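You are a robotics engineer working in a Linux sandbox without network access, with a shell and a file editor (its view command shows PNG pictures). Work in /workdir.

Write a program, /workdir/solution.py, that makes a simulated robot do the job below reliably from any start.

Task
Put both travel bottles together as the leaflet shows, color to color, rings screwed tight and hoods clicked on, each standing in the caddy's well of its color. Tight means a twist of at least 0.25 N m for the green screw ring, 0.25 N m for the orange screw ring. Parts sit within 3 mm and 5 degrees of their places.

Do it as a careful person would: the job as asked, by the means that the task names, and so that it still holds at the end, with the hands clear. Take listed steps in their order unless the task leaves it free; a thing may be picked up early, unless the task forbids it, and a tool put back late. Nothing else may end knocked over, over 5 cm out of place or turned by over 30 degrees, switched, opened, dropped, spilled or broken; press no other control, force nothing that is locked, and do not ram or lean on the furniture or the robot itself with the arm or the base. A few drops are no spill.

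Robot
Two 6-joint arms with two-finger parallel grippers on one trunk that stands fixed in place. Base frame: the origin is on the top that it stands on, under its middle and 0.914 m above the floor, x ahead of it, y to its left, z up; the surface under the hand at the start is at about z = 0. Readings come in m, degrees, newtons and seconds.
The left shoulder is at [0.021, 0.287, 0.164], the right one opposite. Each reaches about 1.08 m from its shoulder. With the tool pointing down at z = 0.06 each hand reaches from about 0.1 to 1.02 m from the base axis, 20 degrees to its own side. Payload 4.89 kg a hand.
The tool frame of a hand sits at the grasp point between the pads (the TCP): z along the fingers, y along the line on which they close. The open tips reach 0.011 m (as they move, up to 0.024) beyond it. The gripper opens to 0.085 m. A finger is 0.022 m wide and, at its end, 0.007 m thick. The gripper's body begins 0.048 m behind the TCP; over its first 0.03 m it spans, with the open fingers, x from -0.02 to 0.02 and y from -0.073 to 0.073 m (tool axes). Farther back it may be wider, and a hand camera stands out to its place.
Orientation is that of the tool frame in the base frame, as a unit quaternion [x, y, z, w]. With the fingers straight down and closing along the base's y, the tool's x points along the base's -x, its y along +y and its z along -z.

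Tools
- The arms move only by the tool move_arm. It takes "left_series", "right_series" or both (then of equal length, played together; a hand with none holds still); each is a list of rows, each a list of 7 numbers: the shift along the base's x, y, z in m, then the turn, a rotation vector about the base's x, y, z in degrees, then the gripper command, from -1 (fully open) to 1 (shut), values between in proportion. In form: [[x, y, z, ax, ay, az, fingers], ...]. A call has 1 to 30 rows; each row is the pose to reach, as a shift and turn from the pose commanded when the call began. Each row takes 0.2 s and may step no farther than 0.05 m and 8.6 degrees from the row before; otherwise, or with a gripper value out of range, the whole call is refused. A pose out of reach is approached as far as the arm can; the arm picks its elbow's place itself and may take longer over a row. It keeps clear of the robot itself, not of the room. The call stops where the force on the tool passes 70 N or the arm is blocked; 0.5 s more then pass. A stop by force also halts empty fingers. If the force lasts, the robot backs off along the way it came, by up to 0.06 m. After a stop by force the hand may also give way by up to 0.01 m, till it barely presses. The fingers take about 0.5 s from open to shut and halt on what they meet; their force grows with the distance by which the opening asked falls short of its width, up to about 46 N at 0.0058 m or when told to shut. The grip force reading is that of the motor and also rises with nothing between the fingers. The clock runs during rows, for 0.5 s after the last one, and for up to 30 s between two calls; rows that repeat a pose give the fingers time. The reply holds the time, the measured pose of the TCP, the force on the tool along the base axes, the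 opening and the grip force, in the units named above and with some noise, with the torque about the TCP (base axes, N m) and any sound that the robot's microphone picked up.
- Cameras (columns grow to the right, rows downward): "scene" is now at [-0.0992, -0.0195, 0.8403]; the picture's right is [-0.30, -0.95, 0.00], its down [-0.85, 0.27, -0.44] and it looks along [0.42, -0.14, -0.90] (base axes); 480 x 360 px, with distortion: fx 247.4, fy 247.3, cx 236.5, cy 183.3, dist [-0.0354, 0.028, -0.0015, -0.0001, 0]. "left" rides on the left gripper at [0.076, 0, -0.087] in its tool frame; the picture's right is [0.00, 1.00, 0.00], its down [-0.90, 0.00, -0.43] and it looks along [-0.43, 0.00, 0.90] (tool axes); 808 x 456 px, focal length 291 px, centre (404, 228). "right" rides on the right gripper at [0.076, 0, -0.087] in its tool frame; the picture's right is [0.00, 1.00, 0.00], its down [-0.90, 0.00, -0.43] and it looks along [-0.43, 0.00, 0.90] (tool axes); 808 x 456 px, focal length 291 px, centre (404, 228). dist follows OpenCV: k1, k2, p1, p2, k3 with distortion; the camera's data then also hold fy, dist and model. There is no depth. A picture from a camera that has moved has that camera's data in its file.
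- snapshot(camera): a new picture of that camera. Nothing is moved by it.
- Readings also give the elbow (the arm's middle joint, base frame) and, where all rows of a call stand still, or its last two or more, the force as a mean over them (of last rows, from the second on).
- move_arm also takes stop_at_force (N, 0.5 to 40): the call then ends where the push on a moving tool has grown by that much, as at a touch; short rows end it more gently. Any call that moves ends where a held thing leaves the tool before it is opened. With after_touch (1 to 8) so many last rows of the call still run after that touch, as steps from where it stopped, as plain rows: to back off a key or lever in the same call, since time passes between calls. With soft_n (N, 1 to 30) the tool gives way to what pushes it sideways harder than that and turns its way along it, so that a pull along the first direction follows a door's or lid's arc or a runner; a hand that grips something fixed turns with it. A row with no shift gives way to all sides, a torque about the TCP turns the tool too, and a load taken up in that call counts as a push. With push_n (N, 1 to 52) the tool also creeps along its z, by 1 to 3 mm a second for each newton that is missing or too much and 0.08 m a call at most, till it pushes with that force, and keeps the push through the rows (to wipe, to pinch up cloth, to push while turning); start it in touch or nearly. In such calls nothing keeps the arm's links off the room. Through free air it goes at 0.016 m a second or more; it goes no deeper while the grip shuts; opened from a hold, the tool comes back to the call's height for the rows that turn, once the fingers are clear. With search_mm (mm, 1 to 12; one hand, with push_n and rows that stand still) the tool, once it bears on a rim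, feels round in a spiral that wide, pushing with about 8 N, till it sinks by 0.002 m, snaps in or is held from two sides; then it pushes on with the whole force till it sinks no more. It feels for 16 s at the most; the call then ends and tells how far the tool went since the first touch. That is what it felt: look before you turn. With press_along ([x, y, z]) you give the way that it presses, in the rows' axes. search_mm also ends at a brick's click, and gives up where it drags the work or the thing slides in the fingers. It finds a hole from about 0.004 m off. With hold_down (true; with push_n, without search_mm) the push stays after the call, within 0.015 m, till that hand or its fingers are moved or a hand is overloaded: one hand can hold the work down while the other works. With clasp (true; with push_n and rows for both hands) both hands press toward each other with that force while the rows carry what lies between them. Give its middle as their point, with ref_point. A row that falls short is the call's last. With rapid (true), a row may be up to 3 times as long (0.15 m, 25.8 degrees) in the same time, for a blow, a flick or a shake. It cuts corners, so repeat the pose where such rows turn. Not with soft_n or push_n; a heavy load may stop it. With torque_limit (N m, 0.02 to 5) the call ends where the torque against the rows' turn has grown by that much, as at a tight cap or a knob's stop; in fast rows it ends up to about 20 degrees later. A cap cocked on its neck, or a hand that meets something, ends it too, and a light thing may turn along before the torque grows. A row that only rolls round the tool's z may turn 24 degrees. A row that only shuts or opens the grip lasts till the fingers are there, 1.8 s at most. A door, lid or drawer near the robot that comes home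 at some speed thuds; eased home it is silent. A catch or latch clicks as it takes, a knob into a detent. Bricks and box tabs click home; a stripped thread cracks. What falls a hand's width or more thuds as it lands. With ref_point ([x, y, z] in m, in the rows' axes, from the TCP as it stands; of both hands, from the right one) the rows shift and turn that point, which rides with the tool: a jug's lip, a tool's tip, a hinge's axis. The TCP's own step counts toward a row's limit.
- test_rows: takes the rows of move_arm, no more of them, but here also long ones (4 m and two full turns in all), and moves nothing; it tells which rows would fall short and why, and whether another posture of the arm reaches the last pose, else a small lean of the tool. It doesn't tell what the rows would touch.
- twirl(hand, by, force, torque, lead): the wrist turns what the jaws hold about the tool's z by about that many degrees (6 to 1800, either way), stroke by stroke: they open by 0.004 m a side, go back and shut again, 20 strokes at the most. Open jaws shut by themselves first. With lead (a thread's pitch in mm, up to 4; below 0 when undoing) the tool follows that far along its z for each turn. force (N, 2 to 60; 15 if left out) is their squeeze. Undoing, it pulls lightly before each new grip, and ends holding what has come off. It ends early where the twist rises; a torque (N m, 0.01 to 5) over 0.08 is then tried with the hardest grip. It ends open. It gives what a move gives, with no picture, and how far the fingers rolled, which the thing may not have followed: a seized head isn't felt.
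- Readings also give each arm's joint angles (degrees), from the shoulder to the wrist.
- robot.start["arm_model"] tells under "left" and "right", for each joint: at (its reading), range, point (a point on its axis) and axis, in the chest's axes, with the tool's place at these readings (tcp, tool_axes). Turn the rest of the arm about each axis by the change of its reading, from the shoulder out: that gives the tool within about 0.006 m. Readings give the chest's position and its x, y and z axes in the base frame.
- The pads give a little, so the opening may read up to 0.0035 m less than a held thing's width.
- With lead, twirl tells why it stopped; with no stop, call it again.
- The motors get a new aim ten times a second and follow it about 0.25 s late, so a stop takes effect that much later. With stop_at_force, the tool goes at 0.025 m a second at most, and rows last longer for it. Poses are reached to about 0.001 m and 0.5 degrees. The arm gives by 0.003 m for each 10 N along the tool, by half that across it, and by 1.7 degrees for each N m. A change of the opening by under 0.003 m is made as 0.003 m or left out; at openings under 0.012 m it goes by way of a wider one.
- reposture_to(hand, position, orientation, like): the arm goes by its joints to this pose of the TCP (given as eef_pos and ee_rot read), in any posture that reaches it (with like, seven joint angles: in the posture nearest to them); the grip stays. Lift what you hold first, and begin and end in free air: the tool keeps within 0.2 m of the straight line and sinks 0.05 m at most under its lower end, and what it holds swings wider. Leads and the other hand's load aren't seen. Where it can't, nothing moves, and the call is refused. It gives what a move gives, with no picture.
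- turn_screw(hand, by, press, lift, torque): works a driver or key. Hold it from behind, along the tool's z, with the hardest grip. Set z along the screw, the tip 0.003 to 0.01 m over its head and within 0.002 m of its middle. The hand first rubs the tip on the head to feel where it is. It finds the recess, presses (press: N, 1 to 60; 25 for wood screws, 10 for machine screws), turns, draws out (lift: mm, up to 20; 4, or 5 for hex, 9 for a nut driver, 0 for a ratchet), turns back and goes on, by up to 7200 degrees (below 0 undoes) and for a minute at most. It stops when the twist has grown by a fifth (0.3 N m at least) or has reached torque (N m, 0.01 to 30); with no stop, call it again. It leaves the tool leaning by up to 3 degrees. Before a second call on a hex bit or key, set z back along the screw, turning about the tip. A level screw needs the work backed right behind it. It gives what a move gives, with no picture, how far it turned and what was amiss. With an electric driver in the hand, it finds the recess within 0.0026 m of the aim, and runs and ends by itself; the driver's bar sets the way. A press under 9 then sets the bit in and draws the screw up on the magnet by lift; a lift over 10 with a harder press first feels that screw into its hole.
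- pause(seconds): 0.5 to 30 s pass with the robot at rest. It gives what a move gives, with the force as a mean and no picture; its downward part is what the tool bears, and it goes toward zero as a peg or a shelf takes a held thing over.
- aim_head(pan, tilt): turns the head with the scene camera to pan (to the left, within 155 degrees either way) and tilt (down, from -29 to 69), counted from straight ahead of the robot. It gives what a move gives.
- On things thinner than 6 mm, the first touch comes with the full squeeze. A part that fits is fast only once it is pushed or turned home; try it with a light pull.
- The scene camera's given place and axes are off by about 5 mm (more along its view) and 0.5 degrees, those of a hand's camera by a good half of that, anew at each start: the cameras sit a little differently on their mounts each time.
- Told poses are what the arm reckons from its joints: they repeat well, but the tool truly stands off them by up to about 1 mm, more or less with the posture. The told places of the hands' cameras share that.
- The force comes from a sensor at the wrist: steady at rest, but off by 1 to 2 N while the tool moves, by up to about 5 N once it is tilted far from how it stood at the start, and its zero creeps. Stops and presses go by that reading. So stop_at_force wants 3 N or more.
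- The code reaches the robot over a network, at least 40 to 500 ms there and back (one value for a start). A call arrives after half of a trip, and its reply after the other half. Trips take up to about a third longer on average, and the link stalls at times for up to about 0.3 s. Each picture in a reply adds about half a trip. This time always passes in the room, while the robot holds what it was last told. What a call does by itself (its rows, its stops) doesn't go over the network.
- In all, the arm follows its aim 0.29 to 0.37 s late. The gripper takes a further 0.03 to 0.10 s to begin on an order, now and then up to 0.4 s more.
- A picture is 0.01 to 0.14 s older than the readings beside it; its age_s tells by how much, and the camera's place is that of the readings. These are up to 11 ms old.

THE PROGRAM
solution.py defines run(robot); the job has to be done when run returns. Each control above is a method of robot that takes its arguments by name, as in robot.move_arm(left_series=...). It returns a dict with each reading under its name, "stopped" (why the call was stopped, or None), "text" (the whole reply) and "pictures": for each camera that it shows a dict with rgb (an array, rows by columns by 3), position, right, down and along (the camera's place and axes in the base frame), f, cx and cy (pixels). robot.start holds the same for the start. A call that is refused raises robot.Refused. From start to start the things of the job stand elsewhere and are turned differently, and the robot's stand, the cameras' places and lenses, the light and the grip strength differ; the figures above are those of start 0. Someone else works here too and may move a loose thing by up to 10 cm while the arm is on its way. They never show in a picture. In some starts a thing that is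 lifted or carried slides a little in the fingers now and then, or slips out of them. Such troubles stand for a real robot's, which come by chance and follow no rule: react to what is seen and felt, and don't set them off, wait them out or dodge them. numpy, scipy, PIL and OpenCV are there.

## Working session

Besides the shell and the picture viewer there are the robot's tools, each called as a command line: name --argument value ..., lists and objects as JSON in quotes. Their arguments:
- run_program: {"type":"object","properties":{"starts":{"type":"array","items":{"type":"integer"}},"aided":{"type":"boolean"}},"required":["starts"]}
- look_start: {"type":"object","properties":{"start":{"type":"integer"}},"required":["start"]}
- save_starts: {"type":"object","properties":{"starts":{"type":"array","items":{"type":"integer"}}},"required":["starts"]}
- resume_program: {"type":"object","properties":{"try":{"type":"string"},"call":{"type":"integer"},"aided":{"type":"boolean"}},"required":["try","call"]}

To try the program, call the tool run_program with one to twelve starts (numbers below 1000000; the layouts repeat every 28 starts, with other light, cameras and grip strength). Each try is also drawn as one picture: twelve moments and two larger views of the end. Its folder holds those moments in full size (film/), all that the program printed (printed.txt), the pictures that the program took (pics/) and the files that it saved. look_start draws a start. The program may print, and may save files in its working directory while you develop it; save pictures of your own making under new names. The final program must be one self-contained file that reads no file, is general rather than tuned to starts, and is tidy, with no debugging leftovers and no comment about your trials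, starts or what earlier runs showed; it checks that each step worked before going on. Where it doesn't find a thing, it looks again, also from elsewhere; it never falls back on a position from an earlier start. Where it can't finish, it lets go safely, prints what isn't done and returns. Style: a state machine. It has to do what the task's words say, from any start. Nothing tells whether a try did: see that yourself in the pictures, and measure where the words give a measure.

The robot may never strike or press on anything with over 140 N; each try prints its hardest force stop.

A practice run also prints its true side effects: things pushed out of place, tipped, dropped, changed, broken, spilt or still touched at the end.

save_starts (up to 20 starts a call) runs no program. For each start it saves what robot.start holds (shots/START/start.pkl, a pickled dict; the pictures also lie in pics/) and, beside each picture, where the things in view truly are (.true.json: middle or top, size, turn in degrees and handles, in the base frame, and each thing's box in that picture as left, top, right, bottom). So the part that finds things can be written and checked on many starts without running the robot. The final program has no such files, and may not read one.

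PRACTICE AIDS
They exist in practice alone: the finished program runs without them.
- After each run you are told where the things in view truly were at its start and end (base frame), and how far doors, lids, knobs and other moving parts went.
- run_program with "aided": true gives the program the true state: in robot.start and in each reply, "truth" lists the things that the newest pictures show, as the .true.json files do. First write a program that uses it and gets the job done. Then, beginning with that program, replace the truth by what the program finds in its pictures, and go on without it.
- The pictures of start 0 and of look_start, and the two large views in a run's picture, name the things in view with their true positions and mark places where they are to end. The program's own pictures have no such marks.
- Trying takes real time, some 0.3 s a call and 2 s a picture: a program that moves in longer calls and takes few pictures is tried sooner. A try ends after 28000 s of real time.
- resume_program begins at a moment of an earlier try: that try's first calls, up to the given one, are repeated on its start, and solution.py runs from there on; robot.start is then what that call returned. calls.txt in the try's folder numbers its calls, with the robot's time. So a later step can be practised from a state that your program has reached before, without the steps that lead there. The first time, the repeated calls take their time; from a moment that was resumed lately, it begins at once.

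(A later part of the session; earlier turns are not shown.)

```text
truly, at the end (base frame, m): bottle caddy middle [0.325, -0.045, 0.019], turned 143.0 degrees; green travel bottle middle [0.365, -0.074, 0.059], turned -2.0 degrees; bottle vent middle [0.285, -0.015, 0.089], turned -3.0 degrees; orange travel bottle middle [0.285, -0.015, 0.059], turned -133.0 degrees; bottle vent middle [0.364, -0.074, 0.089], turned 148.0 degrees; bottle teat middle [0.364, -0.074, 0.133], turned 77.0 degrees; green screw ring middle [0.365, -0.074, 0.108], turned -140.0 degrees; green bottle hood middle [0.641, -0.245, 0.028], turned -147.0 degrees; orange screw ring middle [0.285, -0.015, 0.108], turned -31.0 degrees; orange bottle hood middle [0.285, -0.015, 0.131], turned 85.0 degrees; bottle leaflet middle [0.498, 0.278, 0.133], turned -89.0 degrees; pothos cutting middle [0.496, -0.736, 0.115], turned 90.0 degrees; drying stand middle [0.43, -0.225, 0.034], turned -90.0 degrees; glass plant bowl middle [0.495, -0.75, 0.063], turned 90.0 degrees
truly, parts that move: scan button slides from 0 (shut) to 2 (open) mm: -0 at the start, -0 to -0 on the way, -0 at the end; label roll cover turns from 0 (shut) to 100 (open) degrees: -0 at the start, -0 to -0 on the way, -0 at the end; label text dial turns from -60 (shut) to 60 (open) degrees: -60 at the start, -60 to -60 on the way, -60 at the end
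Setback: the left arm was stopped on its way: dev drop.
Setback: the right hand was stopped on its way out: dev drop.
Setback: the blue vent does not sit in its place.
Setback: the left arm was stopped on its way: dev drop.
Setback: the left hand was stopped on its way out: dev drop.
Setback: I find no clear grasp for a teat.
Setback: the left arm was stopped on its way: dev drop.
Setback: the right arm was stopped on its way: dev drop.
Setback: I find no clear grasp for a hood.
Setback: I find no clear grasp for a hood.
Setback: I find no clear grasp for a hood.
Setback: the hand met something on its way to the green hood.
Setback: the hand met something on its way to the green hood.
Setback: the hand met something on its way to the green hood.
Setback: the hand met something on its way to the green hood.
Setback: the hand met something on its way to the green hood.
Setback: the hand met something on its way to the green hood.
Setback: the hand met something on its way to the green hood.
Setback: the hand met something on its way to the green hood.
Not done for the green bottle: put in the hood.
Not done for the orange bottle: the last check.

start 56: the program ran to its end; ended at 1365 s after 701 calls; force stops 0; side effects: none; picture: runs/029_start56/film.png
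truly, at the start (base frame, m): bottle caddy middle [0.267, -0.042, 0.019], turned 36.0 degrees; green travel bottle middle [0.17, -0.491, 0.053], turned -55.0 degrees; bottle vent middle [0.481, -0.125, 0.036], turned 10.0 degrees; bottle teat middle [0.36, -0.482, 0.02], turned -83.0 degrees; orange travel bottle middle [0.119, 0.106, 0.053], turned 126.0 degrees; bottle vent middle [0.575, -0.192, 0.036], turned -57.0 degrees; bottle teat middle [0.208, 0.133, 0.02], turned 170.0 degrees; green screw ring middle [0.254, -0.354, 0.01], turned 29.0 degrees; green bottle hood middle [0.068, -0.21, 0.028], turned 77.0 degrees; orange screw ring middle [0.282, 0.229, 0.01], turned 67.0 degrees; orange bottle hood middle [0.239, -0.247, 0.028], turned 81.0 degrees; stretch wrap roll middle [0.75, -0.4, 0.075], turned 90.0 degrees; bottle leaflet middle [0.498, 0.217, 0.133], turned -93.0 degrees; drying stand middle [0.43, -0.325, 0.034], turned -90.0 degrees; packing tape roll middle [0.78, -0.52, 0.024], turned 90.0 degrees; scanner cradle cord middle [0.738, 0.023, 0.011]
truly, at the end (base frame, m): bottle caddy middle [0.267, -0.042, 0.019], turned 36.0 degrees; green travel bottle middle [0.226, -0.071, 0.059], turned 55.0 degrees; bottle vent middle [0.227, -0.071, 0.089], turned -79.0 degrees; bottle teat middle [0.418, -0.32, 0.088], turned -52.0 degrees; orange travel bottle middle [0.307, -0.013, 0.059], turned -172.0 degrees; bottle vent middle [0.307, -0.013, 0.089], turned -32.0 degrees; bottle teat middle [0.227, -0.071, 0.133], turned 126.0 degrees; green screw ring middle [0.254, -0.354, 0.01], turned 29.0 degrees; green bottle hood middle [0.068, -0.21, 0.028], turned 77.0 degrees; orange screw ring middle [0.282, 0.229, 0.01], turned 67.0 degrees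; orange bottle hood middle [0.239, -0.247, 0.028], turned 81.0 degrees; sealed water bottle middle [0.65, 0.49, 0.101], turned 90.0 degrees; drying stand middle [0.43, -0.325, 0.034], turned -90.0 degrees; bottle leaflet middle [0.498, 0.217, 0.133], turned -93.0 degrees; stretch wrap roll middle [0.75, -0.4, 0.075], turned 90.0 degrees
truly, parts that move: label roll cover turns from 0 (shut) to 100 (open) degrees: -0 at the start, -0 to -0 on the way, -0 at the end; label text dial turns from -60 (shut) to 60 (open) degrees: -60 at the start, -60 to -60 on the way, -60 at the end; scan button slides from 0 (shut) to 2 (open) mm: -0 at the start, -0 to -0 on the way, -0 at the end
Setback: the right arm was stopped on its way: dev drop.
Setback: I find no clear grasp for a bottle.
Setback: I find no clear grasp for a bottle.
Setback: the right arm was stopped on its way: dev drop.
Setback: I find no clear grasp for a vent.
Setback: the right arm was stopped on its way: dev drop.
Setback: the right arm was stopped on its way: stopped in row 3 (right hand): the held thing left the tool; the commanded pose is now the measured one.
Setback: the right arm was stopped on its way: dev drop.
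Setback: the right arm was stopped on its way: dev drop.
Setback: I find no clear grasp for a teat.
Setback: I find no clear grasp for a teat.
Setback: I find no clear grasp for a teat.
Setback: I find no clear grasp for a teat.
Setback: I find no clear grasp for a teat.
Setback: I find no clear grasp for a teat.
Setback: I find no clear grasp for a teat.
Setback: I find no clear grasp for a teat.
Setback: I find no clear grasp for a teat.
Setback: I find no clear grasp for a teat.
Not done for the green bottle: put in the ring, put in the hood.
Not done for the orange bottle: put in the teat, put in the ring, put in the hood.

start 57: the program ran to its end; ended at 1114 s after 598 calls; force stops 0; side effects: none; picture: runs/029_start57/film.png
truly, at the start (base frame, m): bottle caddy middle [0.422, 0.147, 0.019], turned -142.0 degrees; green travel bottle middle [0.17, 0.049, 0.053], turned -76.0 degrees; bottle vent middle [0.249, 0.137, 0.036], turned 90.0 degrees; bottle teat middle [0.165, 0.156, 0.02], turned 87.0 degrees; orange travel bottle middle [0.22, 0.343, 0.053], turned 115.0 degrees; bottle vent middle [0.264, -0.069, 0.036], turned 72.0 degrees; bottle teat middle [0.206, 0.221, 0.02], turned 13.0 degrees; green screw ring middle [0.183, -0.117, 0.01], turned -86.0 degrees; green bottle hood middle [0.037, -0.164, 0.028], turned -104.0 degrees; orange bottle hood middle [0.37, -0.278, 0.028], turned 5.0 degrees; label printer plug middle [0.63, 0.04, 0.068], turned 90.0 degrees; card terminal plug middle [0.63, 0.5, 0.068], turned 90.0 degrees; bottle leaflet middle [0.429, 0.525, 0.133], turned -90.0 degrees; stretch wrap roll middle [0.7, -0.15, 0.075], turned 90.0 degrees; label printer cord middle [0.702, 0.032, 0.011];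 drying stand middle [0.38, -0.075, 0.034], turned -90.0 degrees
truly, at the end (base frame, m): bottle caddy middle [0.422, 0.147, 0.019], turned -142.0 degrees; green travel bottle middle [0.462, 0.178, 0.059], turned -48.0 degrees; bottle vent middle [0.382, 0.116, 0.089], turned 73.0 degrees; orange travel bottle middle [0.382, 0.116, 0.059], turned 77.0 degrees; green bottle hood middle [0.462, 0.178, 0.131], turned 70.0 degrees; orange screw ring middle [0.382, 0.116, 0.108], turned -38.0 degrees; orange bottle hood middle [0.382, 0.116, 0.131], turned 42.0 degrees; pothos cutting middle [0.446, -0.586, 0.115], turned 90.0 degrees; bottle leaflet middle [0.429, 0.525, 0.133], turned -90.0 degrees; glass plant bowl middle [0.445, -0.6, 0.063], turned 90.0 degrees
truly, parts that move: label roll cover turns from 0 (shut) to 100 (open) degrees: -0 at the start, -0 to -0 on the way, -0 at the end; label text dial turns from -60 (shut) to 60 (open) degrees: -60 at the start, -60 to -60 on the way, -60 at the end; scan button slides from 0 (shut) to 2 (open) mm: -0 at the start, -0 to -0 on the way, -0 at the end; label printer print button slides from 0 (shut) to 2 (open) mm: -0 at the start, -0 to -0 on the way, -0 at the end
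Setback: the right arm was stopped on its way: dev drop.
Setback: the left arm was stopped on its way: dev drop.
Setback: the right hand was stopped on its way out: dev drop.
Setback: the left arm was stopped on its way: dev drop.
Setback: the right arm was stopped on its way: stopped in row 14 (right hand): the held thing left the tool; the commanded pose is now the measured one.
Setback: the left arm was stopped on its way: stopped in row 12 (left hand): the held thing left the tool; the commanded pose is now the measured one.
Both bottles are put together and stand in their wells.

start 58: the program ran to its end; ended at 899 s after 370 calls; force stops 0; side effects: none; picture: runs/029_start58/film.png
truly, at the start (base frame, m): bottle caddy middle [0.498, -0.031, 0.019], turned -166.0 degrees; green travel bottle middle [0.514, -0.398, 0.053], turned 158.0 degrees; bottle teat middle [0.276, -0.001, 0.02], turned 79.0 degrees; orange travel bottle middle [0.253, 0.089, 0.053], turned 48.0 degrees; bottle vent middle [0.315, -0.215, 0.036], turned -76.0 degrees; bottle teat middle [0.23, 0.182, 0.02], turned 151.0 degrees; green screw ring middle [0.229, -0.24, 0.01], turned 158.0 degrees; green bottle hood middle [0.29, -0.117, 0.028], turned 131.0 degrees; orange screw ring middle [0.247, 0.274, 0.01], turned 107.0 degrees; orange bottle hood middle [0.353, -0.456, 0.028], turned 88.0 degrees; drying stand middle [0.43, -0.275, 0.034], turned -90.0 degrees; scanner cradle cord middle [0.738, 0.073, 0.011]; bottle leaflet middle [0.412, 0.346, 0.133], turned -91.0 degrees; stretch wrap roll middle [0.75, -0.35, 0.075], turned 90.0 degrees; packing tape roll middle [0.78, -0.47, 0.024], turned 90.0 degrees; card terminal cord middle [0.752,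 0.372, 0.009]
truly, at the end (base frame, m): bottle caddy middle [0.498, -0.031, 0.019], turned -166.0 degrees; green travel bottle middle [0.546, -0.018, 0.059], turned -163.0 degrees; bottle vent middle [0.546, -0.018, 0.089], turned 98.0 degrees; bottle teat middle [0.276, -0.001, 0.02], turned 79.0 degrees; orange travel bottle middle [0.449, -0.044, 0.059], turned 29.0 degrees; bottle vent middle [0.516, -0.091, 0.014], turned -60.0 degrees; bottle teat middle [0.23, 0.182, 0.02], turned 151.0 degrees; green screw ring middle [0.209, -0.265, 0.01], turned 148.0 degrees; green bottle hood middle [0.29, -0.117, 0.028], turned 131.0 degrees; orange screw ring middle [0.247, 0.274, 0.01], turned 107.0 degrees; orange bottle hood middle [0.353, -0.456, 0.028], turned 88.0 degrees; bottle leaflet middle [0.412, 0.346, 0.133], turned -91.0 degrees; sealed water bottle middle [0.65, 0.54, 0.101], turned 90.0 degrees; drying stand middle [0.43, -0.275, 0.034], turned -90.0 degrees; card terminal plug middle [0.68, 0.3, 0.068], turned 90.0 degrees; pothos cutting middle [0.496, -0.786, 0.115], turned 90.0 degrees
truly, parts that move: label roll cover turns from 0 (shut) to 100 (open) degrees: -0 at the start, -0 to -0 on the way, -0 at the end; scan button slides from 0 (shut) to 2 (open) mm: -0 at the start, -0 to -0 on the way, -0 at the end; label text dial turns from -60 (shut) to 60 (open) degrees: -60 at the start, -60 to -60 on the way, -60 at the end
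Setback: the left arm was stopped on its way: dev drop.
Setback: the right arm was stopped on its way: dev drop.
Setback: the blue vent does not sit in its place.
Setback: I find no clear grasp for a vent.
Setback: I find no clear grasp for a vent.
Setback: I find no clear grasp for a vent.
Setback: I find no clear grasp for a vent.
Setback: I find no clear grasp for a vent.
Setback: I find no clear grasp for a vent.
Setback: I find no clear grasp for a vent.
Setback: I find no clear grasp for a vent.
Not done for the green bottle: put in the vent, put in the teat, put in the ring, put in the hood.
Not done for the orange bottle: put in the vent, put in the teat, put in the ring, put in the hood.

start 59: the program ran to its end; ended at 969 s after 498 calls; force stops 0; side effects: none; picture: runs/029_start59/film.png
truly, at the start (base frame, m): bottle caddy middle [0.432, -0.031, 0.019], turned -93.0 degrees; green travel bottle middle [0.23, -0.079, 0.053], turned -149.0 degrees; bottle vent middle [0.311, -0.308, 0.036], turned 32.0 degrees; bottle teat middle [0.385, -0.365, 0.02], turned -157.0 degrees; orange travel bottle middle [0.227, 0.106, 0.053], turned 115.0 degrees; bottle vent middle [0.065, -0.069, 0.036], turned 82.0 degrees; bottle teat middle [0.3, 0.255, 0.02], turned 9.0 degrees; green screw ring middle [0.311, -0.211, 0.01], turned 23.0 degrees; orange screw ring middle [0.328, 0.141, 0.01], turned -166.0 degrees; orange bottle hood middle [0.571, -0.315, 0.028], turned -19.0 degrees; scanner cradle plug middle [0.68, 0.13, 0.068], turned 90.0 degrees; scanner cradle cord middle [0.738, 0.123, 0.011]; label printer plug middle [0.68, -0.11, 0.068], turned 90.0 degrees; card terminal plug middle [0.68, 0.35, 0.068], turned 90.0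 degrees; stretch wrap roll middle [0.75, -0.3, 0.075], turned 90.0 degrees; bottle leaflet middle [0.484, 0.32, 0.133], turned -90.0 degrees
truly, at the end (base frame, m): bottle caddy middle [0.432, -0.031, 0.019], turned -93.0 degrees; green travel bottle middle [0.435, 0.019, 0.059], turned -129.0 degrees; bottle vent middle [0.457, -0.138, 0.013], turned -61.0 degrees; bottle teat middle [0.385, -0.365, 0.02], turned -157.0 degrees; orange travel bottle middle [0.43, -0.081, 0.059], turned 85.0 degrees; bottle vent middle [0.434, 0.02, 0.089], turned 53.0 degrees; bottle teat middle [0.3, 0.255, 0.02], turned 9.0 degrees; green screw ring middle [0.311, -0.211, 0.01], turned 23.0 degrees; green bottle hood middle [0.215, -0.399, 0.028], turned 79.0 degrees; orange screw ring middle [0.328, 0.141, 0.01], turned -166.0 degrees; orange bottle hood middle [0.571, -0.315, 0.028], turned -19.0 degrees; bottle leaflet middle [0.484, 0.32, 0.133], turned -90.0 degrees; sealed water bottle middle [0.65, 0.59, 0.101], turned 90.0 degrees; pothos cutting middle [0.496, -0.736, 0.115], turned 90.0 degrees; drying stand middle [0.432, -0.226, 0.034], turned -90.0 degrees; glass plant bowl middle [0.495, -0.75, 0.063], turned 90.0 degrees
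truly, parts that move: label roll cover turns from 0 (shut) to 100 (open) degrees: -0 at the start, -0 to -0 on the way, -0 at the end; scan button slides from 0 (shut) to 2 (open) mm: -0 at the start, -0 to -0 on the way, -0 at the end; wrap top drawer slides from 0 (shut) to 430 (open) mm: 0 at the start, 0 to 0 on the way, 0 at the end; serving drawer slides from 0 (shut) to 430 (open) mm: 0 at the start, 0 to 0 on the way, 0 at the end; label text dial turns from -60 (shut) to 60 (open) degrees: -60 at the start, -60 to -60 on the way, -60 at the end; label printer print button slides from 0 (shut) to 2 (open) mm: -0 at the start, -0 to -0 on the way, -0 at the end
Setback: the right arm was stopped on its way: dev drop.
Setback: the right arm was stopped on its way: dev drop.
Setback: the left arm was stopped on its way: dev drop.
Setback: I find no clear grasp for a vent.
Setback: I find no clear grasp for a vent.
Setback: I find no clear grasp for a vent.
Setback: the hand met something on its way to the blue vent.
Setback: the hand met something on its way to the blue vent.
Setback: the hand met something on its way to the blue vent.
Setback: the hand met something on its way to the blue vent.
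Setback: the hand met something on its way to the blue vent.
Setback: the hand met something on its way to the blue vent.
Setback: the hand met something on its way to the blue vent.
Setback: the hand met something on its way to the blue vent.
Not done for the green bottle: put in the teat, put in the ring, put in the hood.
Not done for the orange bottle: put in the vent, put in the teat, put in the ring, put in the hood.

start 60: the program ran to its end; ended at 1113 s after 459 calls; force stops 0; side effects: none; picture: runs/029_start60/film.png
truly, at the start (base frame, m): bottle caddy middle [0.306, -0.067, 0.019], turned -16.0 degrees; green travel bottle middle [0.138, -0.05, 0.053], turned 165.0 degrees; bottle vent middle [0.349, 0.049, 0.036], turned -7.0 degrees; bottle teat middle [0.528, -0.023, 0.02], turned -69.0 degrees; orange travel bottle middle [0.003, 0.107, 0.053], turned 109.0 degrees; bottle vent middle [0.489, -0.285, 0.036], turned 111.0 degrees; bottle teat middle [0.272, 0.061, 0.02], turned -55.0 degrees; green screw ring middle [0.143, -0.192, 0.01], turned 80.0 degrees; green bottle hood middle [0.273, -0.466, 0.028], turned -35.0 degrees; orange screw ring middle [0.232, 0.39, 0.01], turned 167.0 degrees; scanner cradle plug middle [0.63, 0.13, 0.068], turned 90.0 degrees; label printer plug middle [0.63, -0.11, 0.068], turned 90.0 degrees; pothos cutting middle [0.446, -0.736, 0.115], turned 90.0 degrees; stretch wrap roll middle [0.7, -0.3, 0.075], turned 90.0 degrees; packing tape roll middle [0.73, -0.42, 0.024], turned 90.0 degrees; scanner cradle cord middle [0.688, 0.123, 0.011]
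truly, at the end (base frame, m): bottle caddy middle [0.306, -0.067, 0.019], turned -16.0 degrees; green travel bottle middle [0.258, -0.054, 0.059], turned 174.0 degrees; bottle vent middle [0.258, -0.053, 0.089], turned -5.0 degrees; bottle teat middle [0.447, 0.08, 0.012], turned 136.0 degrees; orange travel bottle middle [0.354, -0.081, 0.059], turned 76.0 degrees; bottle vent middle [0.354, -0.082, 0.089], turned 141.0 degrees; bottle teat middle [0.258, -0.053, 0.133], turned 55.0 degrees; green screw ring middle [0.143, -0.192, 0.01], turned 80.0 degrees; green bottle hood middle [0.273, -0.466, 0.028], turned -35.0 degrees; orange bottle hood middle [0.294, -0.27, 0.028], turned -156.0 degrees; bottle leaflet middle [0.421, 0.337, 0.133], turned -91.0 degrees; sealed water bottle middle [0.6, 0.59, 0.101], turned 90.0 degrees; card terminal plug middle [0.63, 0.35, 0.068], turned 90.0 degrees; pothos cutting middle [0.446, -0.736, 0.115], turned 90.0 degrees; stretch wrap roll middle [0.7, -0.3, 0.075], turned 90.0 degrees; drying stand middle [0.38, -0.225, 0.034], turned -90.0 degrees
truly, parts that move: label roll cover turns from 0 (shut) to 100 (open) degrees: -0 at the start, -0 to -0 on the way, -0 at the end; scan button slides from 0 (shut) to 2 (open) mm: -0 at the start, -0 to -0 on the way, -0 at the end; serving drawer slides from 0 (shut) to 430 (open) mm: 0 at the start, 0 to 0 on the way, 0 at the end; wrap top drawer slides from 0 (shut) to 430 (open) mm: 0 at the start, 0 to 0 on the way, 0 at the end; label text dial turns from -60 (shut) to 60 (open) degrees: -60 at the start, -60 to -60 on the way, -60 at the end
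Setback: the orange bottle is not where it was.
Setback: the right arm was stopped on its way: dev drop.
Setback: the right arm was stopped on its way: dev drop.
Setback: I find no clear grasp for a teat.
Setback: I find no clear grasp for a teat.
Setback: I find no clear grasp for a teat.
Setback: I find no clear grasp for a teat.
Setback: I find no clear grasp for a teat.
Setback: I find no clear grasp for a teat.
Setback: I find no clear grasp for a teat.
Setback: I find no clear grasp for a teat.
Setback: I find no clear grasp for a teat.
Setback: I find no clear grasp for a teat.
Setback: I find no clear grasp for a teat.
Not done for the green bottle: put in the ring, put in the hood.
Not done for the orange bottle: put in the teat, put in the ring, put in the hood.

start 61: the program ran to its end; ended at 1028 s after 573 calls; force stops 0; side effects: none; picture: runs/029_start61/film.png
truly, at the start (base frame, m): bottle caddy middle [0.252, -0.122, 0.019], turned -147.0 degrees; green travel bottle middle [0.208, -0.282, 0.053], turned -59.0 degrees; bottle vent middle [0.338, -0.254, 0.036], turned 158.0 degrees; bottle teat middle [0.427, -0.503, 0.02], turned -178.0 degrees; orange travel bottle middle [0.182, 0.016, 0.053], turned 166.0 degrees; bottle vent middle [0.522, -0.16, 0.036], turned 71.0 degrees; bottle teat middle [0.139, 0.277, 0.02], turned -7.0 degrees; green screw ring middle [0.191, -0.55, 0.01], turned 119.0 degrees; green bottle hood middle [0.243, -0.401, 0.028], turned 35.0 degrees; orange screw ring middle [0.172, 0.158, 0.01], turned -37.0 degrees; orange bottle hood middle [0.345, -0.396, 0.028], turned -159.0 degrees; drying stand middle [0.43, -0.325, 0.034], turned -90.0 degrees; bottle leaflet middle [0.43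, 0.227, 0.133], turned -74.0 degrees; label printer cord middle [0.752, -0.217, 0.011]
truly, at the end (base frame, m): bottle caddy middle [0.252, -0.123, 0.019], turned -148.0 degrees; green travel bottle middle [0.295, -0.096, 0.059], turned 32.0 degrees; orange travel bottle middle [0.21, -0.149, 0.059], turned 138.0 degrees; bottle vent middle [0.295, -0.096, 0.089], turned 88.0 degrees; green screw ring middle [0.295, -0.096, 0.108], turned 37.0 degrees; green bottle hood middle [0.295, -0.096, 0.131], turned 105.0 degrees; orange screw ring middle [0.21, -0.149, 0.108], turned 96.0 degrees; orange bottle hood middle [0.21, -0.149, 0.131], turned 129.0 degrees; sealed water bottle middle [0.65, 0.49, 0.101], turned 90.0 degrees; drying stand middle [0.43, -0.325, 0.034], turned -90.0 degrees; bottle leaflet middle [0.43, 0.227, 0.133], turned -74.0 degrees; stretch wrap roll middle [0.75, -0.4, 0.075], turned 90.0 degrees; card terminal plug middle [0.68, 0.25, 0.068], turned 90.0 degrees
truly, parts that move: label roll cover turns from 0 (shut) to 100 (open) degrees: -0 at the start, -0 to -0 on the way, -0 at the end; scan button slides from 0 (shut) to 2 (open) mm: -0 at the start, -0 to -0 on the way, -0 at the end
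Setback: the right arm was stopped on its way: dev drop.
Setback: the right arm was stopped on its way: dev drop.
Setback: the blue vent does not sit in its place.
Setback: the right hand was stopped on its way out: dev drop.
Setback: the right arm was stopped on its way: dev drop.
Setback: the orange hood does not sit in its place.
Both bottles are put together and stand in their wells.

start 62: the program ran to its end; ended at 1125 s after 550 calls; force stops 0; side effects: none; picture: runs/029_start62/film.png
truly, at the start (base frame, m): bottle caddy middle [0.231, -0.022, 0.019], turned 140.0 degrees; green travel bottle middle [0.385, -0.077, 0.053], turned -74.0 degrees; bottle vent middle [0.577, -0.234, 0.036], turned 33.0 degrees; bottle teat middle [0.327, -0.371, 0.02], turned -123.0 degrees; orange travel bottle middle [0.211, 0.409, 0.053], turned 179.0 degrees; bottle vent middle [0.456, 0.023, 0.036], turned 74.0 degrees; bottle teat middle [0.271, 0.31, 0.02], turned -18.0 degrees; green bottle hood middle [0.052, -0.279, 0.028], turned 79.0 degrees; orange screw ring middle [0.176, 0.304, 0.01], turned 52.0 degrees; orange bottle hood middle [0.228, -0.237, 0.028], turned -94.0 degrees; bottle leaflet middle [0.491, 0.324, 0.133], turned -88.0 degrees; scanner cradle plug middle [0.68, 0.13, 0.068], turned 90.0 degrees; stretch wrap roll middle [0.75, -0.3, 0.075], turned 90.0 degrees; packing tape roll middle [0.78, -0.42, 0.024], turned 90.0 degrees; scanner cradle cord middle [0.738, 0.123, 0.011]; label printer plug middle [0.68, -0.11, 0.068], turned 90.0 degrees
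truly, at the end (base frame, m): bottle caddy middle [0.233, -0.022, 0.019], turned 140.0 degrees; green travel bottle middle [0.271, -0.053, 0.059], turned -97.0 degrees; bottle vent middle [0.195, 0.01, 0.089], turned 82.0 degrees; orange travel bottle middle [0.195, 0.01, 0.059], turned 10.0 degrees; bottle vent middle [0.271, -0.053, 0.089], turned 44.0 degrees; green screw ring middle [0.271, -0.053, 0.108], turned 18.0 degrees; green bottle hood middle [0.271, -0.053, 0.131], turned 91.0 degrees; orange screw ring middle [0.195, 0.01, 0.108], turned 173.0 degrees; orange bottle hood middle [0.195, 0.01, 0.131], turned -75.0 degrees; bottle leaflet middle [0.492, 0.33, 0.133], turned -88.0 degrees; pothos cutting middle [0.496, -0.736, 0.115], turned 90.0 degrees; drying stand middle [0.43, -0.225, 0.034], turned -90.0 degrees; glass plant bowl middle [0.495, -0.75, 0.063], turned 90.0 degrees
truly, parts that move: scan button slides from 0 (shut) to 2 (open) mm: -0 at the start, -0 to -0 on the way, -0 at the end; label roll cover turns from 0 (shut) to 100 (open) degrees: -0 at the start, -0 to -0 on the way, -0 at the end; serving drawer slides from 0 (shut) to 430 (open) mm: 0 at the start, 0 to 0 on the way, 0 at the end; wrap top drawer slides from 0 (shut) to 430 (open) mm: 0 at the start, 0 to 0 on the way, 0 at the end; wrap second drawer slides from 0 (shut) to 430 (open) mm: 0 at the start, 0 to 0 on the way, 0 at the end
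Setback: the right arm was stopped on its way: dev drop.
Setback: the left arm was stopped on its way: dev drop.
Setback: the right hand was stopped on its way out: dev drop.
Setback: the green hood stopped 12 mm short of its place.
Setback: the green hood stopped 6 mm short of its place.
Both bottles are put together and stand in their wells.

start 63: the program ran to its end; ended at 825 s after 437 calls; force stops 0; side effects: none; picture: runs/029_start63/film.png
truly, at the start (base frame, m): bottle caddy middle [0.227, -0.052, 0.019], turned 79.0 degrees; green travel bottle middle [0.366, -0.098, 0.053], turned -83.0 degrees; bottle vent middle [0.402, -0.019, 0.036], turned -169.0 degrees; bottle teat middle [0.534, -0.285, 0.02], turned 90.0 degrees; orange travel bottle middle [0.112, 0.067, 0.053], turned 13.0 degrees; bottle vent middle [0.448, -0.471, 0.036], turned -178.0 degrees; bottle teat middle [0.055, 0.269, 0.02], turned 179.0 degrees; green screw ring middle [0.016, -0.289, 0.01], turned -7.0 degrees; green bottle hood middle [0.184, -0.228, 0.028], turned -92.0 degrees; orange screw ring middle [0.254, 0.105, 0.01], turned 13.0 degrees; orange bottle hood middle [0.278, -0.253, 0.028], turned -79.0 degrees; scanner cradle plug middle [0.63, 0.08, 0.068], turned 90.0 degrees; stretch wrap roll middle [0.7, -0.35, 0.075], turned 90.0 degrees; card terminal plug middle [0.63, 0.3, 0.068], turned 90.0 degrees; bottle leaflet middle [0.413, 0.284, 0.133], turned -90.0 degrees; scanner cradle cord middle [0.688, 0.073, 0.011]
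truly, at the end (base frame, m): bottle caddy middle [0.229, -0.051, 0.019], turned 79.0 degrees; green travel bottle middle [0.22, -0.1, 0.059], turned -81.0 degrees; bottle teat middle [0.239, -0.002, 0.133], turned -1.0 degrees; orange travel bottle middle [0.239, -0.001, 0.059], turned -14.0 degrees; bottle vent middle [0.239, -0.002, 0.089], turned -108.0 degrees; bottle teat middle [0.22, -0.099, 0.133], turned 106.0 degrees; green screw ring middle [0.22, -0.1, 0.108], turned -172.0 degrees; green bottle hood middle [0.22, -0.1, 0.131], turned -82.0 degrees; orange screw ring middle [0.239, -0.001, 0.108], turned 171.0 degrees; orange bottle hood middle [0.239, -0.001, 0.131], turned -40.0 degrees; sealed water bottle middle [0.6, 0.54, 0.101], turned 90.0 degrees; bottle leaflet middle [0.413, 0.284, 0.133], turned -90.0 degrees; stretch wrap roll middle [0.7, -0.35, 0.075], turned 90.0 degrees; drying stand middle [0.38, -0.275, 0.034], turned -90.0 degrees; pothos cutting middle [0.446, -0.786, 0.115], turned 90.0 degrees
truly, parts that move: label roll cover turns from 0 (shut) to 100 (open) degrees: -0 at the start, -0 to -0 on the way, -0 at the end; label text dial turns from -60 (shut) to 60 (open) degrees: -60 at the start, -60 to -60 on the way, -60 at the end; scan button slides from 0 (shut) to 2 (open) mm: -0 at the start, -0 to -0 on the way, -0 at the end; wrap top drawer slides from 0 (shut) to 430 (open) mm: 0 at the start, 0 to 0 on the way, 0 at the end
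Setback: the right arm was stopped on its way: dev drop.
Setback: the right hand was stopped on its way out: dev drop.
Setback: the right arm was stopped on its way: dev drop.
Both bottles are put together and stand in their wells.
```

```bash
cd /workdir && wc -l dev/src/*.py && cat dev/src/00_head.py dev/src/10_arm.py dev/src/15_parts.py
```

```text
   80 dev/src/00_head.py
  240 dev/src/10_arm.py
   88 dev/src/15_parts.py
  111 dev/src/20_picture.py
  127 dev/src/25_map.py
  299 dev/src/30_find.py
   66 dev/src/32_carve.py
  187 dev/src/35_scene.py
  147 dev/src/40_plan.py
  208 dev/src/45_grasp.py
  440 dev/src/50_job.py
 1993 total
"""Assembles two travel bottles in their caddy: bottles, vents, teats, screw rings, hoods.

The hand cameras survey the counter, calibrate themselves on its texture and map what
stands on it. A state machine then takes each part through look, grasp, carry, seat and
check, and goes back to an earlier state whenever a check fails.
"""
import itertools
import re
from collections import Counter
from contextlib import suppress
from dataclasses import dataclass, field, replace

import cv2
import numpy as np
from scipy import ndimage
from scipy.optimize import least_squares
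from scipy.spatial.transform import Rotation

UP = np.array([0.0, 0.0, 1.0])
HANDS = ("left", "right")
OTHER = {"left": "right", "right": "left"}


class Trouble(Exception):
    """A step did not go as planned."""


# ---------------------------------------------------------------- poses (4 x 4 matrices)

def unit(v):
    return v / np.maximum(np.linalg.norm(v, axis=-1, keepdims=True), 1e-12)


def make_pose(position=(0, 0, 0), turn=(0, 0, 0)):
    pose = np.eye(4)
    pose[:3, :3] = Rotation.from_rotvec(turn).as_matrix()
    pose[:3, 3] = position
    return pose


def shifted(pose, shift):
    pose = pose.copy()
    pose[..., :3, 3] += shift
    return pose


def transform(pose, points):
    return points @ pose[:3, :3].T + pose[:3, 3]


def spun(degrees):
    return make_pose(turn=np.radians(degrees) * UP)


def tool_pose(position, yaw, lean=0.0):
    """Fingers down, leaning toward the heading `yaw`; the camera is on the other side."""
    return shifted(spun(yaw) @ make_pose(turn=(0, np.radians(180 - lean), 0)), position)


def between(a, b, step=0.005):
    """Poses along the straight way from a to b."""
    shift = b[:3, 3] - a[:3, 3]
    turn = Rotation.from_matrix(b[:3, :3] @ a[:3, :3].T).as_rotvec()
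    count = int(max(np.linalg.norm(shift) / step, np.linalg.norm(turn) / 0.03)) + 2
    shares = np.linspace(0, 1, count)[:, None]
    poses = shifted(np.tile(a, (count, 1, 1)), shares * shift)
    poses[:, :3, :3] = Rotation.from_rotvec(shares * turn).as_matrix() @ a[:3, :3]
    return poses


def degrees_between(a, b):
    return np.degrees(np.arccos(np.clip(a @ b, -1, 1)))


CELL = 0.006
GRID_ORIGIN = np.array([-0.15, -0.84, 0.0])
GRID_SIZE = (176, 281, 56)
CEILING = 0.28


# ---------------------------------------------------------------- the robot's shape

MIRROR = {"right": np.array([1.0, 1.0, 1.0]), "left": np.array([1.0, -1.0, 1.0])}
SHOULDER = np.array([0.06, -0.42, 0.164])
UPPER_ARM, FOREARM, SIDE_STEP, WRIST, TOOL = 0.425, 0.392, 0.134, 0.1, 0.242
JOINT_MIN = np.array([-165.0, -90, 12, -60, 14, -171])
JOINT_MAX = np.array([165.0, 105, 161, 268, 166, 171])
OPEN = 0.085
CAMERA_MOUNT = make_pose((0.076, 0, -0.087), (0, -0.443, 0)) @ spun(90)


def finger_reach(opening):
    """How far the finger tips stand beyond the TCP."""
    return 0.023 - 0.012 * (opening / OPEN) ** 3


def arm_frames(hand, joints):
    """Joint centres and axes, and the tool's pose, for rows of six joint angles."""
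    q = np.radians(np.atleast_2d(joints)).T[..., None]
    out = np.cos(q[0]) * [1, 0, 0] + np.sin(q[0]) * [0, 1, 0]
    side = np.cross(UP, out)
    bend, pitch = q[1] + q[2], q[1] + q[2] - q[3]
    elbow = SHOULDER + UPPER_ARM * (np.sin(q[1]) * out + np.cos(q[1]) * UP)
    wrist = elbow + FOREARM * (np.sin(bend) * out + np.cos(bend) * UP)
    ahead = np.cos(pitch) * out - np.sin(pitch) * UP
    z = np.cos(q[4]) * side - np.sin(q[4]) * (np.cos(pitch) * UP + np.sin(pitch) * out)
    x = -np.cos(q[5]) * ahead - np.sin(q[5]) * np.cross(z, ahead)
    tcp = wrist + SIDE_STEP * side + WRIST * ahead + TOOL * z
    elbow, wrist, side, ahead, x, z, tcp = (
        v * MIRROR[hand] for v in (elbow, wrist, side, ahead, x, z, tcp))
    tool = np.tile(np.eye(4), (len(tcp), 1, 1))
    tool[:, :3] = np.stack([x, np.cross(z, x), z, tcp], axis=2)
    return elbow, wrist, side, ahead, tool


def forward(hand, joints):
    return arm_frames(hand, joints)[-1]


def inverse(hand, poses):
    """Elbow-up joint angles for tool poses; rows of NaN where they are out of reach."""
    poses = np.reshape(poses, (-1, 4, 4))
    x, z, tcp = (poses[:, :3, k] * MIRROR[hand] for k in (0, 2, 3))
    centre = tcp - TOOL * z - SHOULDER
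    with np.errstate(invalid="ignore", divide="ignore"):
        pan = (np.arctan2(centre[:, 1], centre[:, 0])
               - np.arcsin(SIDE_STEP / np.hypot(centre[:, 0], centre[:, 1])))
        out = np.stack([np.cos(pan), np.sin(pan), 0 * pan], axis=1)
        swing = np.arccos(np.sum(z * np.cross(UP, out), axis=1))
        pitch = np.arctan2(-np.sum(z * out, axis=1), -z[:, 2])
        ahead = np.cos(pitch)[:, None] * out - np.sin(pitch)[:, None] * UP
        wrist = centre - WRIST * ahead
        far, high = np.sum(wrist * out, axis=1), wrist[:, 2]
        bend = np.arccos((far ** 2 + high ** 2 - UPPER_ARM ** 2 - FOREARM ** 2)
                         / (2 * UPPER_ARM * FOREARM))
    lift = np.arctan2(far, high) - np.arctan2(FOREARM * np.sin(bend),
                                              UPPER_ARM + FOREARM * np.cos(bend))
    roll = np.arctan2(-np.sum(x * np.cross(z, ahead), axis=1), -np.sum(x * ahead, axis=1))
    joints = np.degrees(np.stack([pan, lift, bend, lift + bend - pitch, swing, roll], axis=1))
    middle = (JOINT_MIN + JOINT_MAX) / 2
    joints = (joints - middle + 180) % 360 - 180 + middle
    joints[~np.all((joints > JOINT_MIN) & (joints < JOINT_MAX), axis=1)] = np.nan
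    return joints


def hand_balls(opening):
    """Balls (x, y, z, radius) in the tool frame that fill the gripper and its camera."""
    pad, tip = opening / 2, finger_reach(opening)
    finger = [(x, pad + 0.004, tip - back, 0.005) for x in (-0.006, 0.006)
              for back in (0.005, 0.014, 0.023)]
    finger += [(0, pad + 0.005, tip - 0.036, 0.011), (0, pad + 0.015, tip - 0.052, 0.013),
               (0, 0.7 * pad + 0.028, -0.056, 0.016), (0, 0.35 * pad + 0.044, -0.08, 0.016)]
    balls = [(x, sign * y, z, r) for sign in (1, -1) for x, y, z, r in finger]
    balls += [(0, 0, -0.095, 0.038), (0, 0, -0.13, 0.04), (0, 0, -0.162, 0.04),
              (0.05, 0, -0.105, 0.02), (0.08, 0, -0.1, 0.023)]
    return np.array(balls)


# Links from the foot to the flange: radius and number of balls.
LINKS = {"foot": (0.062, 4), "shoulder": (0.06, 5), "upper": (0.05, 10), "elbow": (0.055, 3),
         "fore": (0.039, 11), "wrist1": (0.04, 4), "wrist2": (0.04, 4), "wrist3": (0.04, 3)}
BALL_LINK = np.array([name for name, (_, count) in LINKS.items() for _ in range(count)]
                     + ["hand"] * len(hand_balls(OPEN)))


def arm_balls(hand, joints, opening):
    """Centres (postures x balls x 3) and radii of the balls that fill an arm."""
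    elbow, wrist, side, ahead, tool = arm_frames(hand, joints)
    shoulder = SHOULDER * MIRROR[hand] + 0 * side
    cross, z = wrist + SIDE_STEP * side, tool[:, :3, 2]
    flange = cross + WRIST * ahead
    ends = [(shoulder - 0.15 * UP, shoulder + 0.02 * UP),
            (shoulder + 0.038 * side, shoulder + 0.158 * side),
            (shoulder + 0.138 * side, elbow + 0.138 * side),
            (elbow + 0.027 * side, elbow + 0.147 * side),
            (elbow + 0.007 * side, wrist + 0.007 * side),
            (wrist - 0.013 * side, wrist + 0.127 * side),
            (cross - 0.01 * ahead, cross + 0.11 * ahead),
            (flange - 0.02 * z, flange + 0.06 * z)]
    gripper = hand_balls(opening)
    centres = [np.linspace(a, b, count, axis=1) for (a, b), (_, count) in zip(ends, LINKS.values())]
    centres.append(carried(tool, gripper[:, :3]))
    radii = [radius for radius, count in LINKS.values() for _ in range(count)]
    return np.concatenate(centres, axis=1), np.concatenate([radii, gripper[:, 3]])


def carried(poses, points):
    """Points of the tool frame in the base frame, for each of the tool's poses."""
    return points @ poses[:, :3, :3].transpose(0, 2, 1) + poses[:, None, :3, 3]


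def ball_gaps(centres, radii, others, other_radii):
    """For each ball, the gap to the nearest of the others."""
    squares = ((centres ** 2).sum(-1)[..., None] + (others ** 2).sum(-1)[..., None, :]
               - 2 * centres @ np.swapaxes(others, -1, -2))
    return (np.sqrt(np.maximum(squares, 0)) - other_radii).min(-1) - radii


# The trunk between the arms: its foot, the plate on that, the mast and the head.
TRUNK = np.concatenate([np.linspace(a, b, count) for a, b, count in (
    ((0, 0, 0, 0.05), (0, 0, 0.05, 0.05), 4),
    ((-0.09, 0, 0.095, 0.03), (0.062, 0, 0.095, 0.03), 8),
    ((-0.01, 0, 0.1, 0.028), (-0.155, 0, 0.68, 0.028), 24),
    ((-0.155, 0, 0.72, 0.05), (-0.13, 0, 0.86, 0.08), 3))])


def links(*names):
    return np.isin(BALL_LINK, names)


# The distances that the arms keep from the robot itself.
TRUNK_MARGIN = np.where(links("elbow"), 0.022, 0.015)
OTHER_ARM_MARGIN = np.where(links("foot", "shoulder"), 0.036, 0.06)
OWN_ARM_MARGINS = ((links("hand"), links("foot", "shoulder", "upper", "fore"), 0.033),
                   (links("wrist1", "wrist2", "wrist3"), links("foot", "shoulder", "upper"), 0.04))


def robot_gap(hand, joints, other_arm):
    """Room to spare between an arm and the rest of the robot, for each posture."""
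    centres, radii = arm_balls(hand, joints, OPEN)
    gaps = np.minimum(ball_gaps(centres, radii, TRUNK[:, :3], TRUNK[:, 3]) - TRUNK_MARGIN,
                      ball_gaps(centres, radii, other_arm[:, :3], other_arm[:, 3] + OTHER_ARM_MARGIN))
    own = [ball_gaps(centres[:, a], radii[a], centres[:, b], radii[b]) - margin for a, b, margin in OWN_ARM_MARGINS]
    return np.hstack([gaps[:, ~links("foot")], *own]).min(1)


def standing_arm(hand, joints):
    """The balls (x, y, z, radius) of an arm in one posture."""
    centres, radii = arm_balls(hand, joints, OPEN)
    return np.column_stack([centres[0], radii])


# ---------------------------------------------------------------- moving

class Body:
    """The robot's controls in terms of poses, with its latest readings."""

    def __init__(self, robot):
        self.robot = robot
        self.reading = robot.start
        self.aim = {hand: self.pose(hand) for hand in HANDS}
        self.asked = {hand: OPEN for hand in HANDS}
        self.clicks = 0

    def pose(self, hand):
        turn = Rotation.from_quat(self.reading[hand + "_ee_rot"]).as_rotvec()
        return make_pose(self.reading[hand + "_eef_pos"], turn)

    def joints(self, hand):
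        return np.delete(self.reading[hand + "_joint angles"], 2).astype(float)

    def width(self, hand):
        return self.reading[hand + "_grip_width"]

    def gripping(self, hand):
        return self.reading[hand + "_gripper_force"] > 0.8

    def force(self, hand):
        return np.array(self.reading[hand + "_ft_force"])

    def balls(self, hand):
        return standing_arm(hand, self.joints(hand))

    def snapshot(self, hand):
        return self.robot.snapshot(camera=hand)["pictures"][hand]

    def send(self, hand, rows, **options):
        """Plays rows of shift and turn; tells whether they ran to their end."""
        fingers = float(np.clip(1 - 2 * self.asked[hand] / OPEN, -1, 1))
        series = [[*map(float, row), fingers] for row in rows]
        try:
            self.reading = self.robot.move_arm(**{hand + "_series": series}, **options)
        except self.robot.Refused as refusal:
            raise Trouble(f"the {hand} arm refused a move: {refusal}") from refusal
        self.clicks += bool(re.search(r"heard.*(snap|click)", self.reading["text"]))
        aim = shifted(self.aim[hand], rows[-1][:3])
        aim[:3, :3] = Rotation.from_rotvec(rows[-1][3:], degrees=True).as_matrix() @ aim[:3, :3]
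        now = self.pose(hand)
        error = now[:3, 3] - aim[:3, 3]
        twist = Rotation.from_matrix(now[:3, :3] @ aim[:3, :3].T).magnitude()
        if "out of reach" in self.reading["text"]:
            self.aim[hand] = now
            raise Trouble(f"the {hand} arm fell short of a pose")
        arrived = not self.reading["stopped"]
        if arrived and np.linalg.norm(error) < 0.0025 and twist < 0.02:
            self.aim[hand] = shifted(aim, 0.25 * error)
        else:
            self.aim[hand] = now
        return arrived

    def follow(self, hand, poses, step=0.045, **options):
        """Leads the tool through closely spaced poses; tells whether it came to their end."""
        poses = np.concatenate([self.aim[hand][None], poses])
        while len(poses) > 1:
            start = self.aim[hand]
            turns = Rotation.from_matrix(poses[:, :3, :3] @ start[:3, :3].T).as_rotvec(degrees=True)
            rows = np.hstack([poses[:, :3, 3] - start[:3, 3], turns])
            steps = np.diff(rows[1:], axis=0, prepend=np.zeros((1, 6)))
            effort = np.maximum(np.linalg.norm(steps[:, :3], axis=1) / step,
                                np.linalg.norm(steps[:, 3:], axis=1) / 8.0).cumsum()
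            fits = (effort < 29) & (np.linalg.norm(turns[1:], axis=1) < 165)
            end = len(fits) if fits.all() else int(np.argmin(fits))
            marks = np.linspace(0, effort[end - 1], int(effort[end - 1]) + 2)[1:]
            way = np.vstack([np.zeros(6), rows[1:end + 1]])
            series = np.stack([np.interp(marks, [0, *effort[:end]], column) for column in way.T], axis=1)
            if not self.send(hand, series, **options):
                return False
            poses = poses[end:]
        return True

    def slide(self, hand, goal, **options):
        """Moves the tool straight to a pose."""
        return self.follow(hand, between(self.aim[hand], goal)[1:], **options)

    def grip(self, hand, opening):
        self.asked[hand] = opening
        self.send(hand, np.zeros((2, 6)))
        return self.width(hand)


# ---------------------------------------------------------------- the parts

@dataclass(eq=False)
class Shape:
    """A solid of revolution. Profiles list (radius, height) in mm from its foot up."""
    name: str
    pieces: list            # profiles of the convex pieces that show the part's colour
    bore: list = None       # the two ends of the passage through it
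    radius: float = 0.0
    height: float = 0.0
    seat: float = 0.0       # height of its foot over the counter once it is put in its place
    rests: tuple = ()       # tilts of the axis at which it can lie on the counter,
    releases: tuple = ()    # and at which it may be let go there, the most useful first
    balls: list = None      # radius and height of balls that fill it
    glass: "Shape" = None   # the transparent body under the colour
    seen: float = 0.45      # the agreement with a picture that confirms it where it is expected

    @property
    def body(self):
        return (self.glass or self).pieces


WELL = Shape("well", [[(40, 4.5), (41, 36)]], bore=[(28.5, 6), (28.8, 36)], radius=0.045, height=0.038)
GLASS = Shape("glass", [[(27.5, 0), (27.5, 79), (20.5, 90)], [(20.5, 90), (20.5, 105)]], height=0.105)
BOTTLE = Shape("bottle", [[(27.5, 41.7), (27.5, 71.7)]], radius=0.0275, height=0.105, seat=0.006,
               rests=(0, 90), releases=(0, 10, 90), balls=[(32, 17), (30, 50), (30, 83)], glass=GLASS, seen=0.2)
VENT = Shape("vent", [[(3.2, 0.5), (3.7, 52)], [(13.8, 50), (20.5, 59), (20.5, 59.7)], [(6, 60), (5.4, 72.3)]],
             radius=0.0205, height=0.073, seat=0.053, rests=(0, 74, 140), releases=(74, 140),
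             balls=[(7, 5), (7, 18), (7, 32), (21, 60)])
TEAT = Shape("teat", [[(20.5, 1.2), (20.5, 2.2)], [(16.5, 2.5), (15.2, 14), (12.6, 19), (6.3, 26)],
                      [(5.7, 26), (6, 35.7), (3.9, 40)]],
             radius=0.0205, height=0.040, seat=0.113, rests=(0, 113), releases=(0, 20, 40, 113),
             balls=[(21, 6), (12, 28)])
RING = Shape("ring", [[(28.2, 0), (28.2, 5.6)], [(25.5, 5), (24.4, 19)]], bore=[(22.2, 0.7), (16.1, 19)],
             radius=0.0285, height=0.019, seat=0.104, rests=(0, 104, 180), releases=(0, 30, 60),
             balls=[(30, 9)])
HOOD = Shape("hood", [[(29.2, 0), (29, 28), (27.2, 38.6), (25, 44), (20.4, 52.4), (17, 55.8)]],
             radius=0.0295, height=0.056, seat=0.104, rests=(0, 108, 180), releases=(0, 15, 30, 108),
             balls=[(32, 13), (29, 30)])
LEAFLET = (BOTTLE, VENT, TEAT, RING, HOOD)
COLOURS = ("green", "orange")


def circles(profile):
    """Points round each circle of a profile, in m."""
    angles = np.linspace(0, 2 * np.pi, 48, endpoint=False)
    radius, height = np.array(profile, float).T[..., None] / 1000
    return np.stack([radius * np.cos(angles), radius * np.sin(angles), height + 0 * angles], axis=-1)


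@dataclass(eq=False)
class Thing:
    shape: Shape
    colour: str
    pose: np.ndarray = None     # of its foot, with z along its axis; None until it is seen

    def __str__(self):
        return f"{self.colour} {self.shape.name}"

    @property
    def centre(self):
        return transform(self.pose, UP * self.shape.height / 2)

    @property
    def tilt(self):
        return degrees_between(self.pose[:3, 2], UP)

    def distance(self, points):
        """Distance of points from the cylinder that encloses the thing."""
        offset = points - self.centre
        along = offset @ self.pose[:3, 2]
        across = np.sqrt(np.maximum((offset ** 2).sum(-1) - along ** 2, 0)) - self.shape.radius
        along = np.abs(along) - self.shape.height / 2
        return np.hypot(np.maximum(along, 0), np.maximum(across, 0)) + np.minimum(np.maximum(along, across), 0)


def resting(shape, place, tilt=0, heading=0):
    """The pose of a part that lies on the counter with its centre over a place."""
    pose = spun(heading) @ make_pose(turn=(0, np.radians(tilt), 0))
    lowest = transform(pose, circles(sum(shape.body, [])))[..., 2].min()
    middle = transform(pose, UP * shape.height / 2)
    return shifted(pose, [place[0] - middle[0], place[1] - middle[1], -lowest if tilt else 0])


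def upright(place, height):
    return make_pose((place[0], place[1], height))
```

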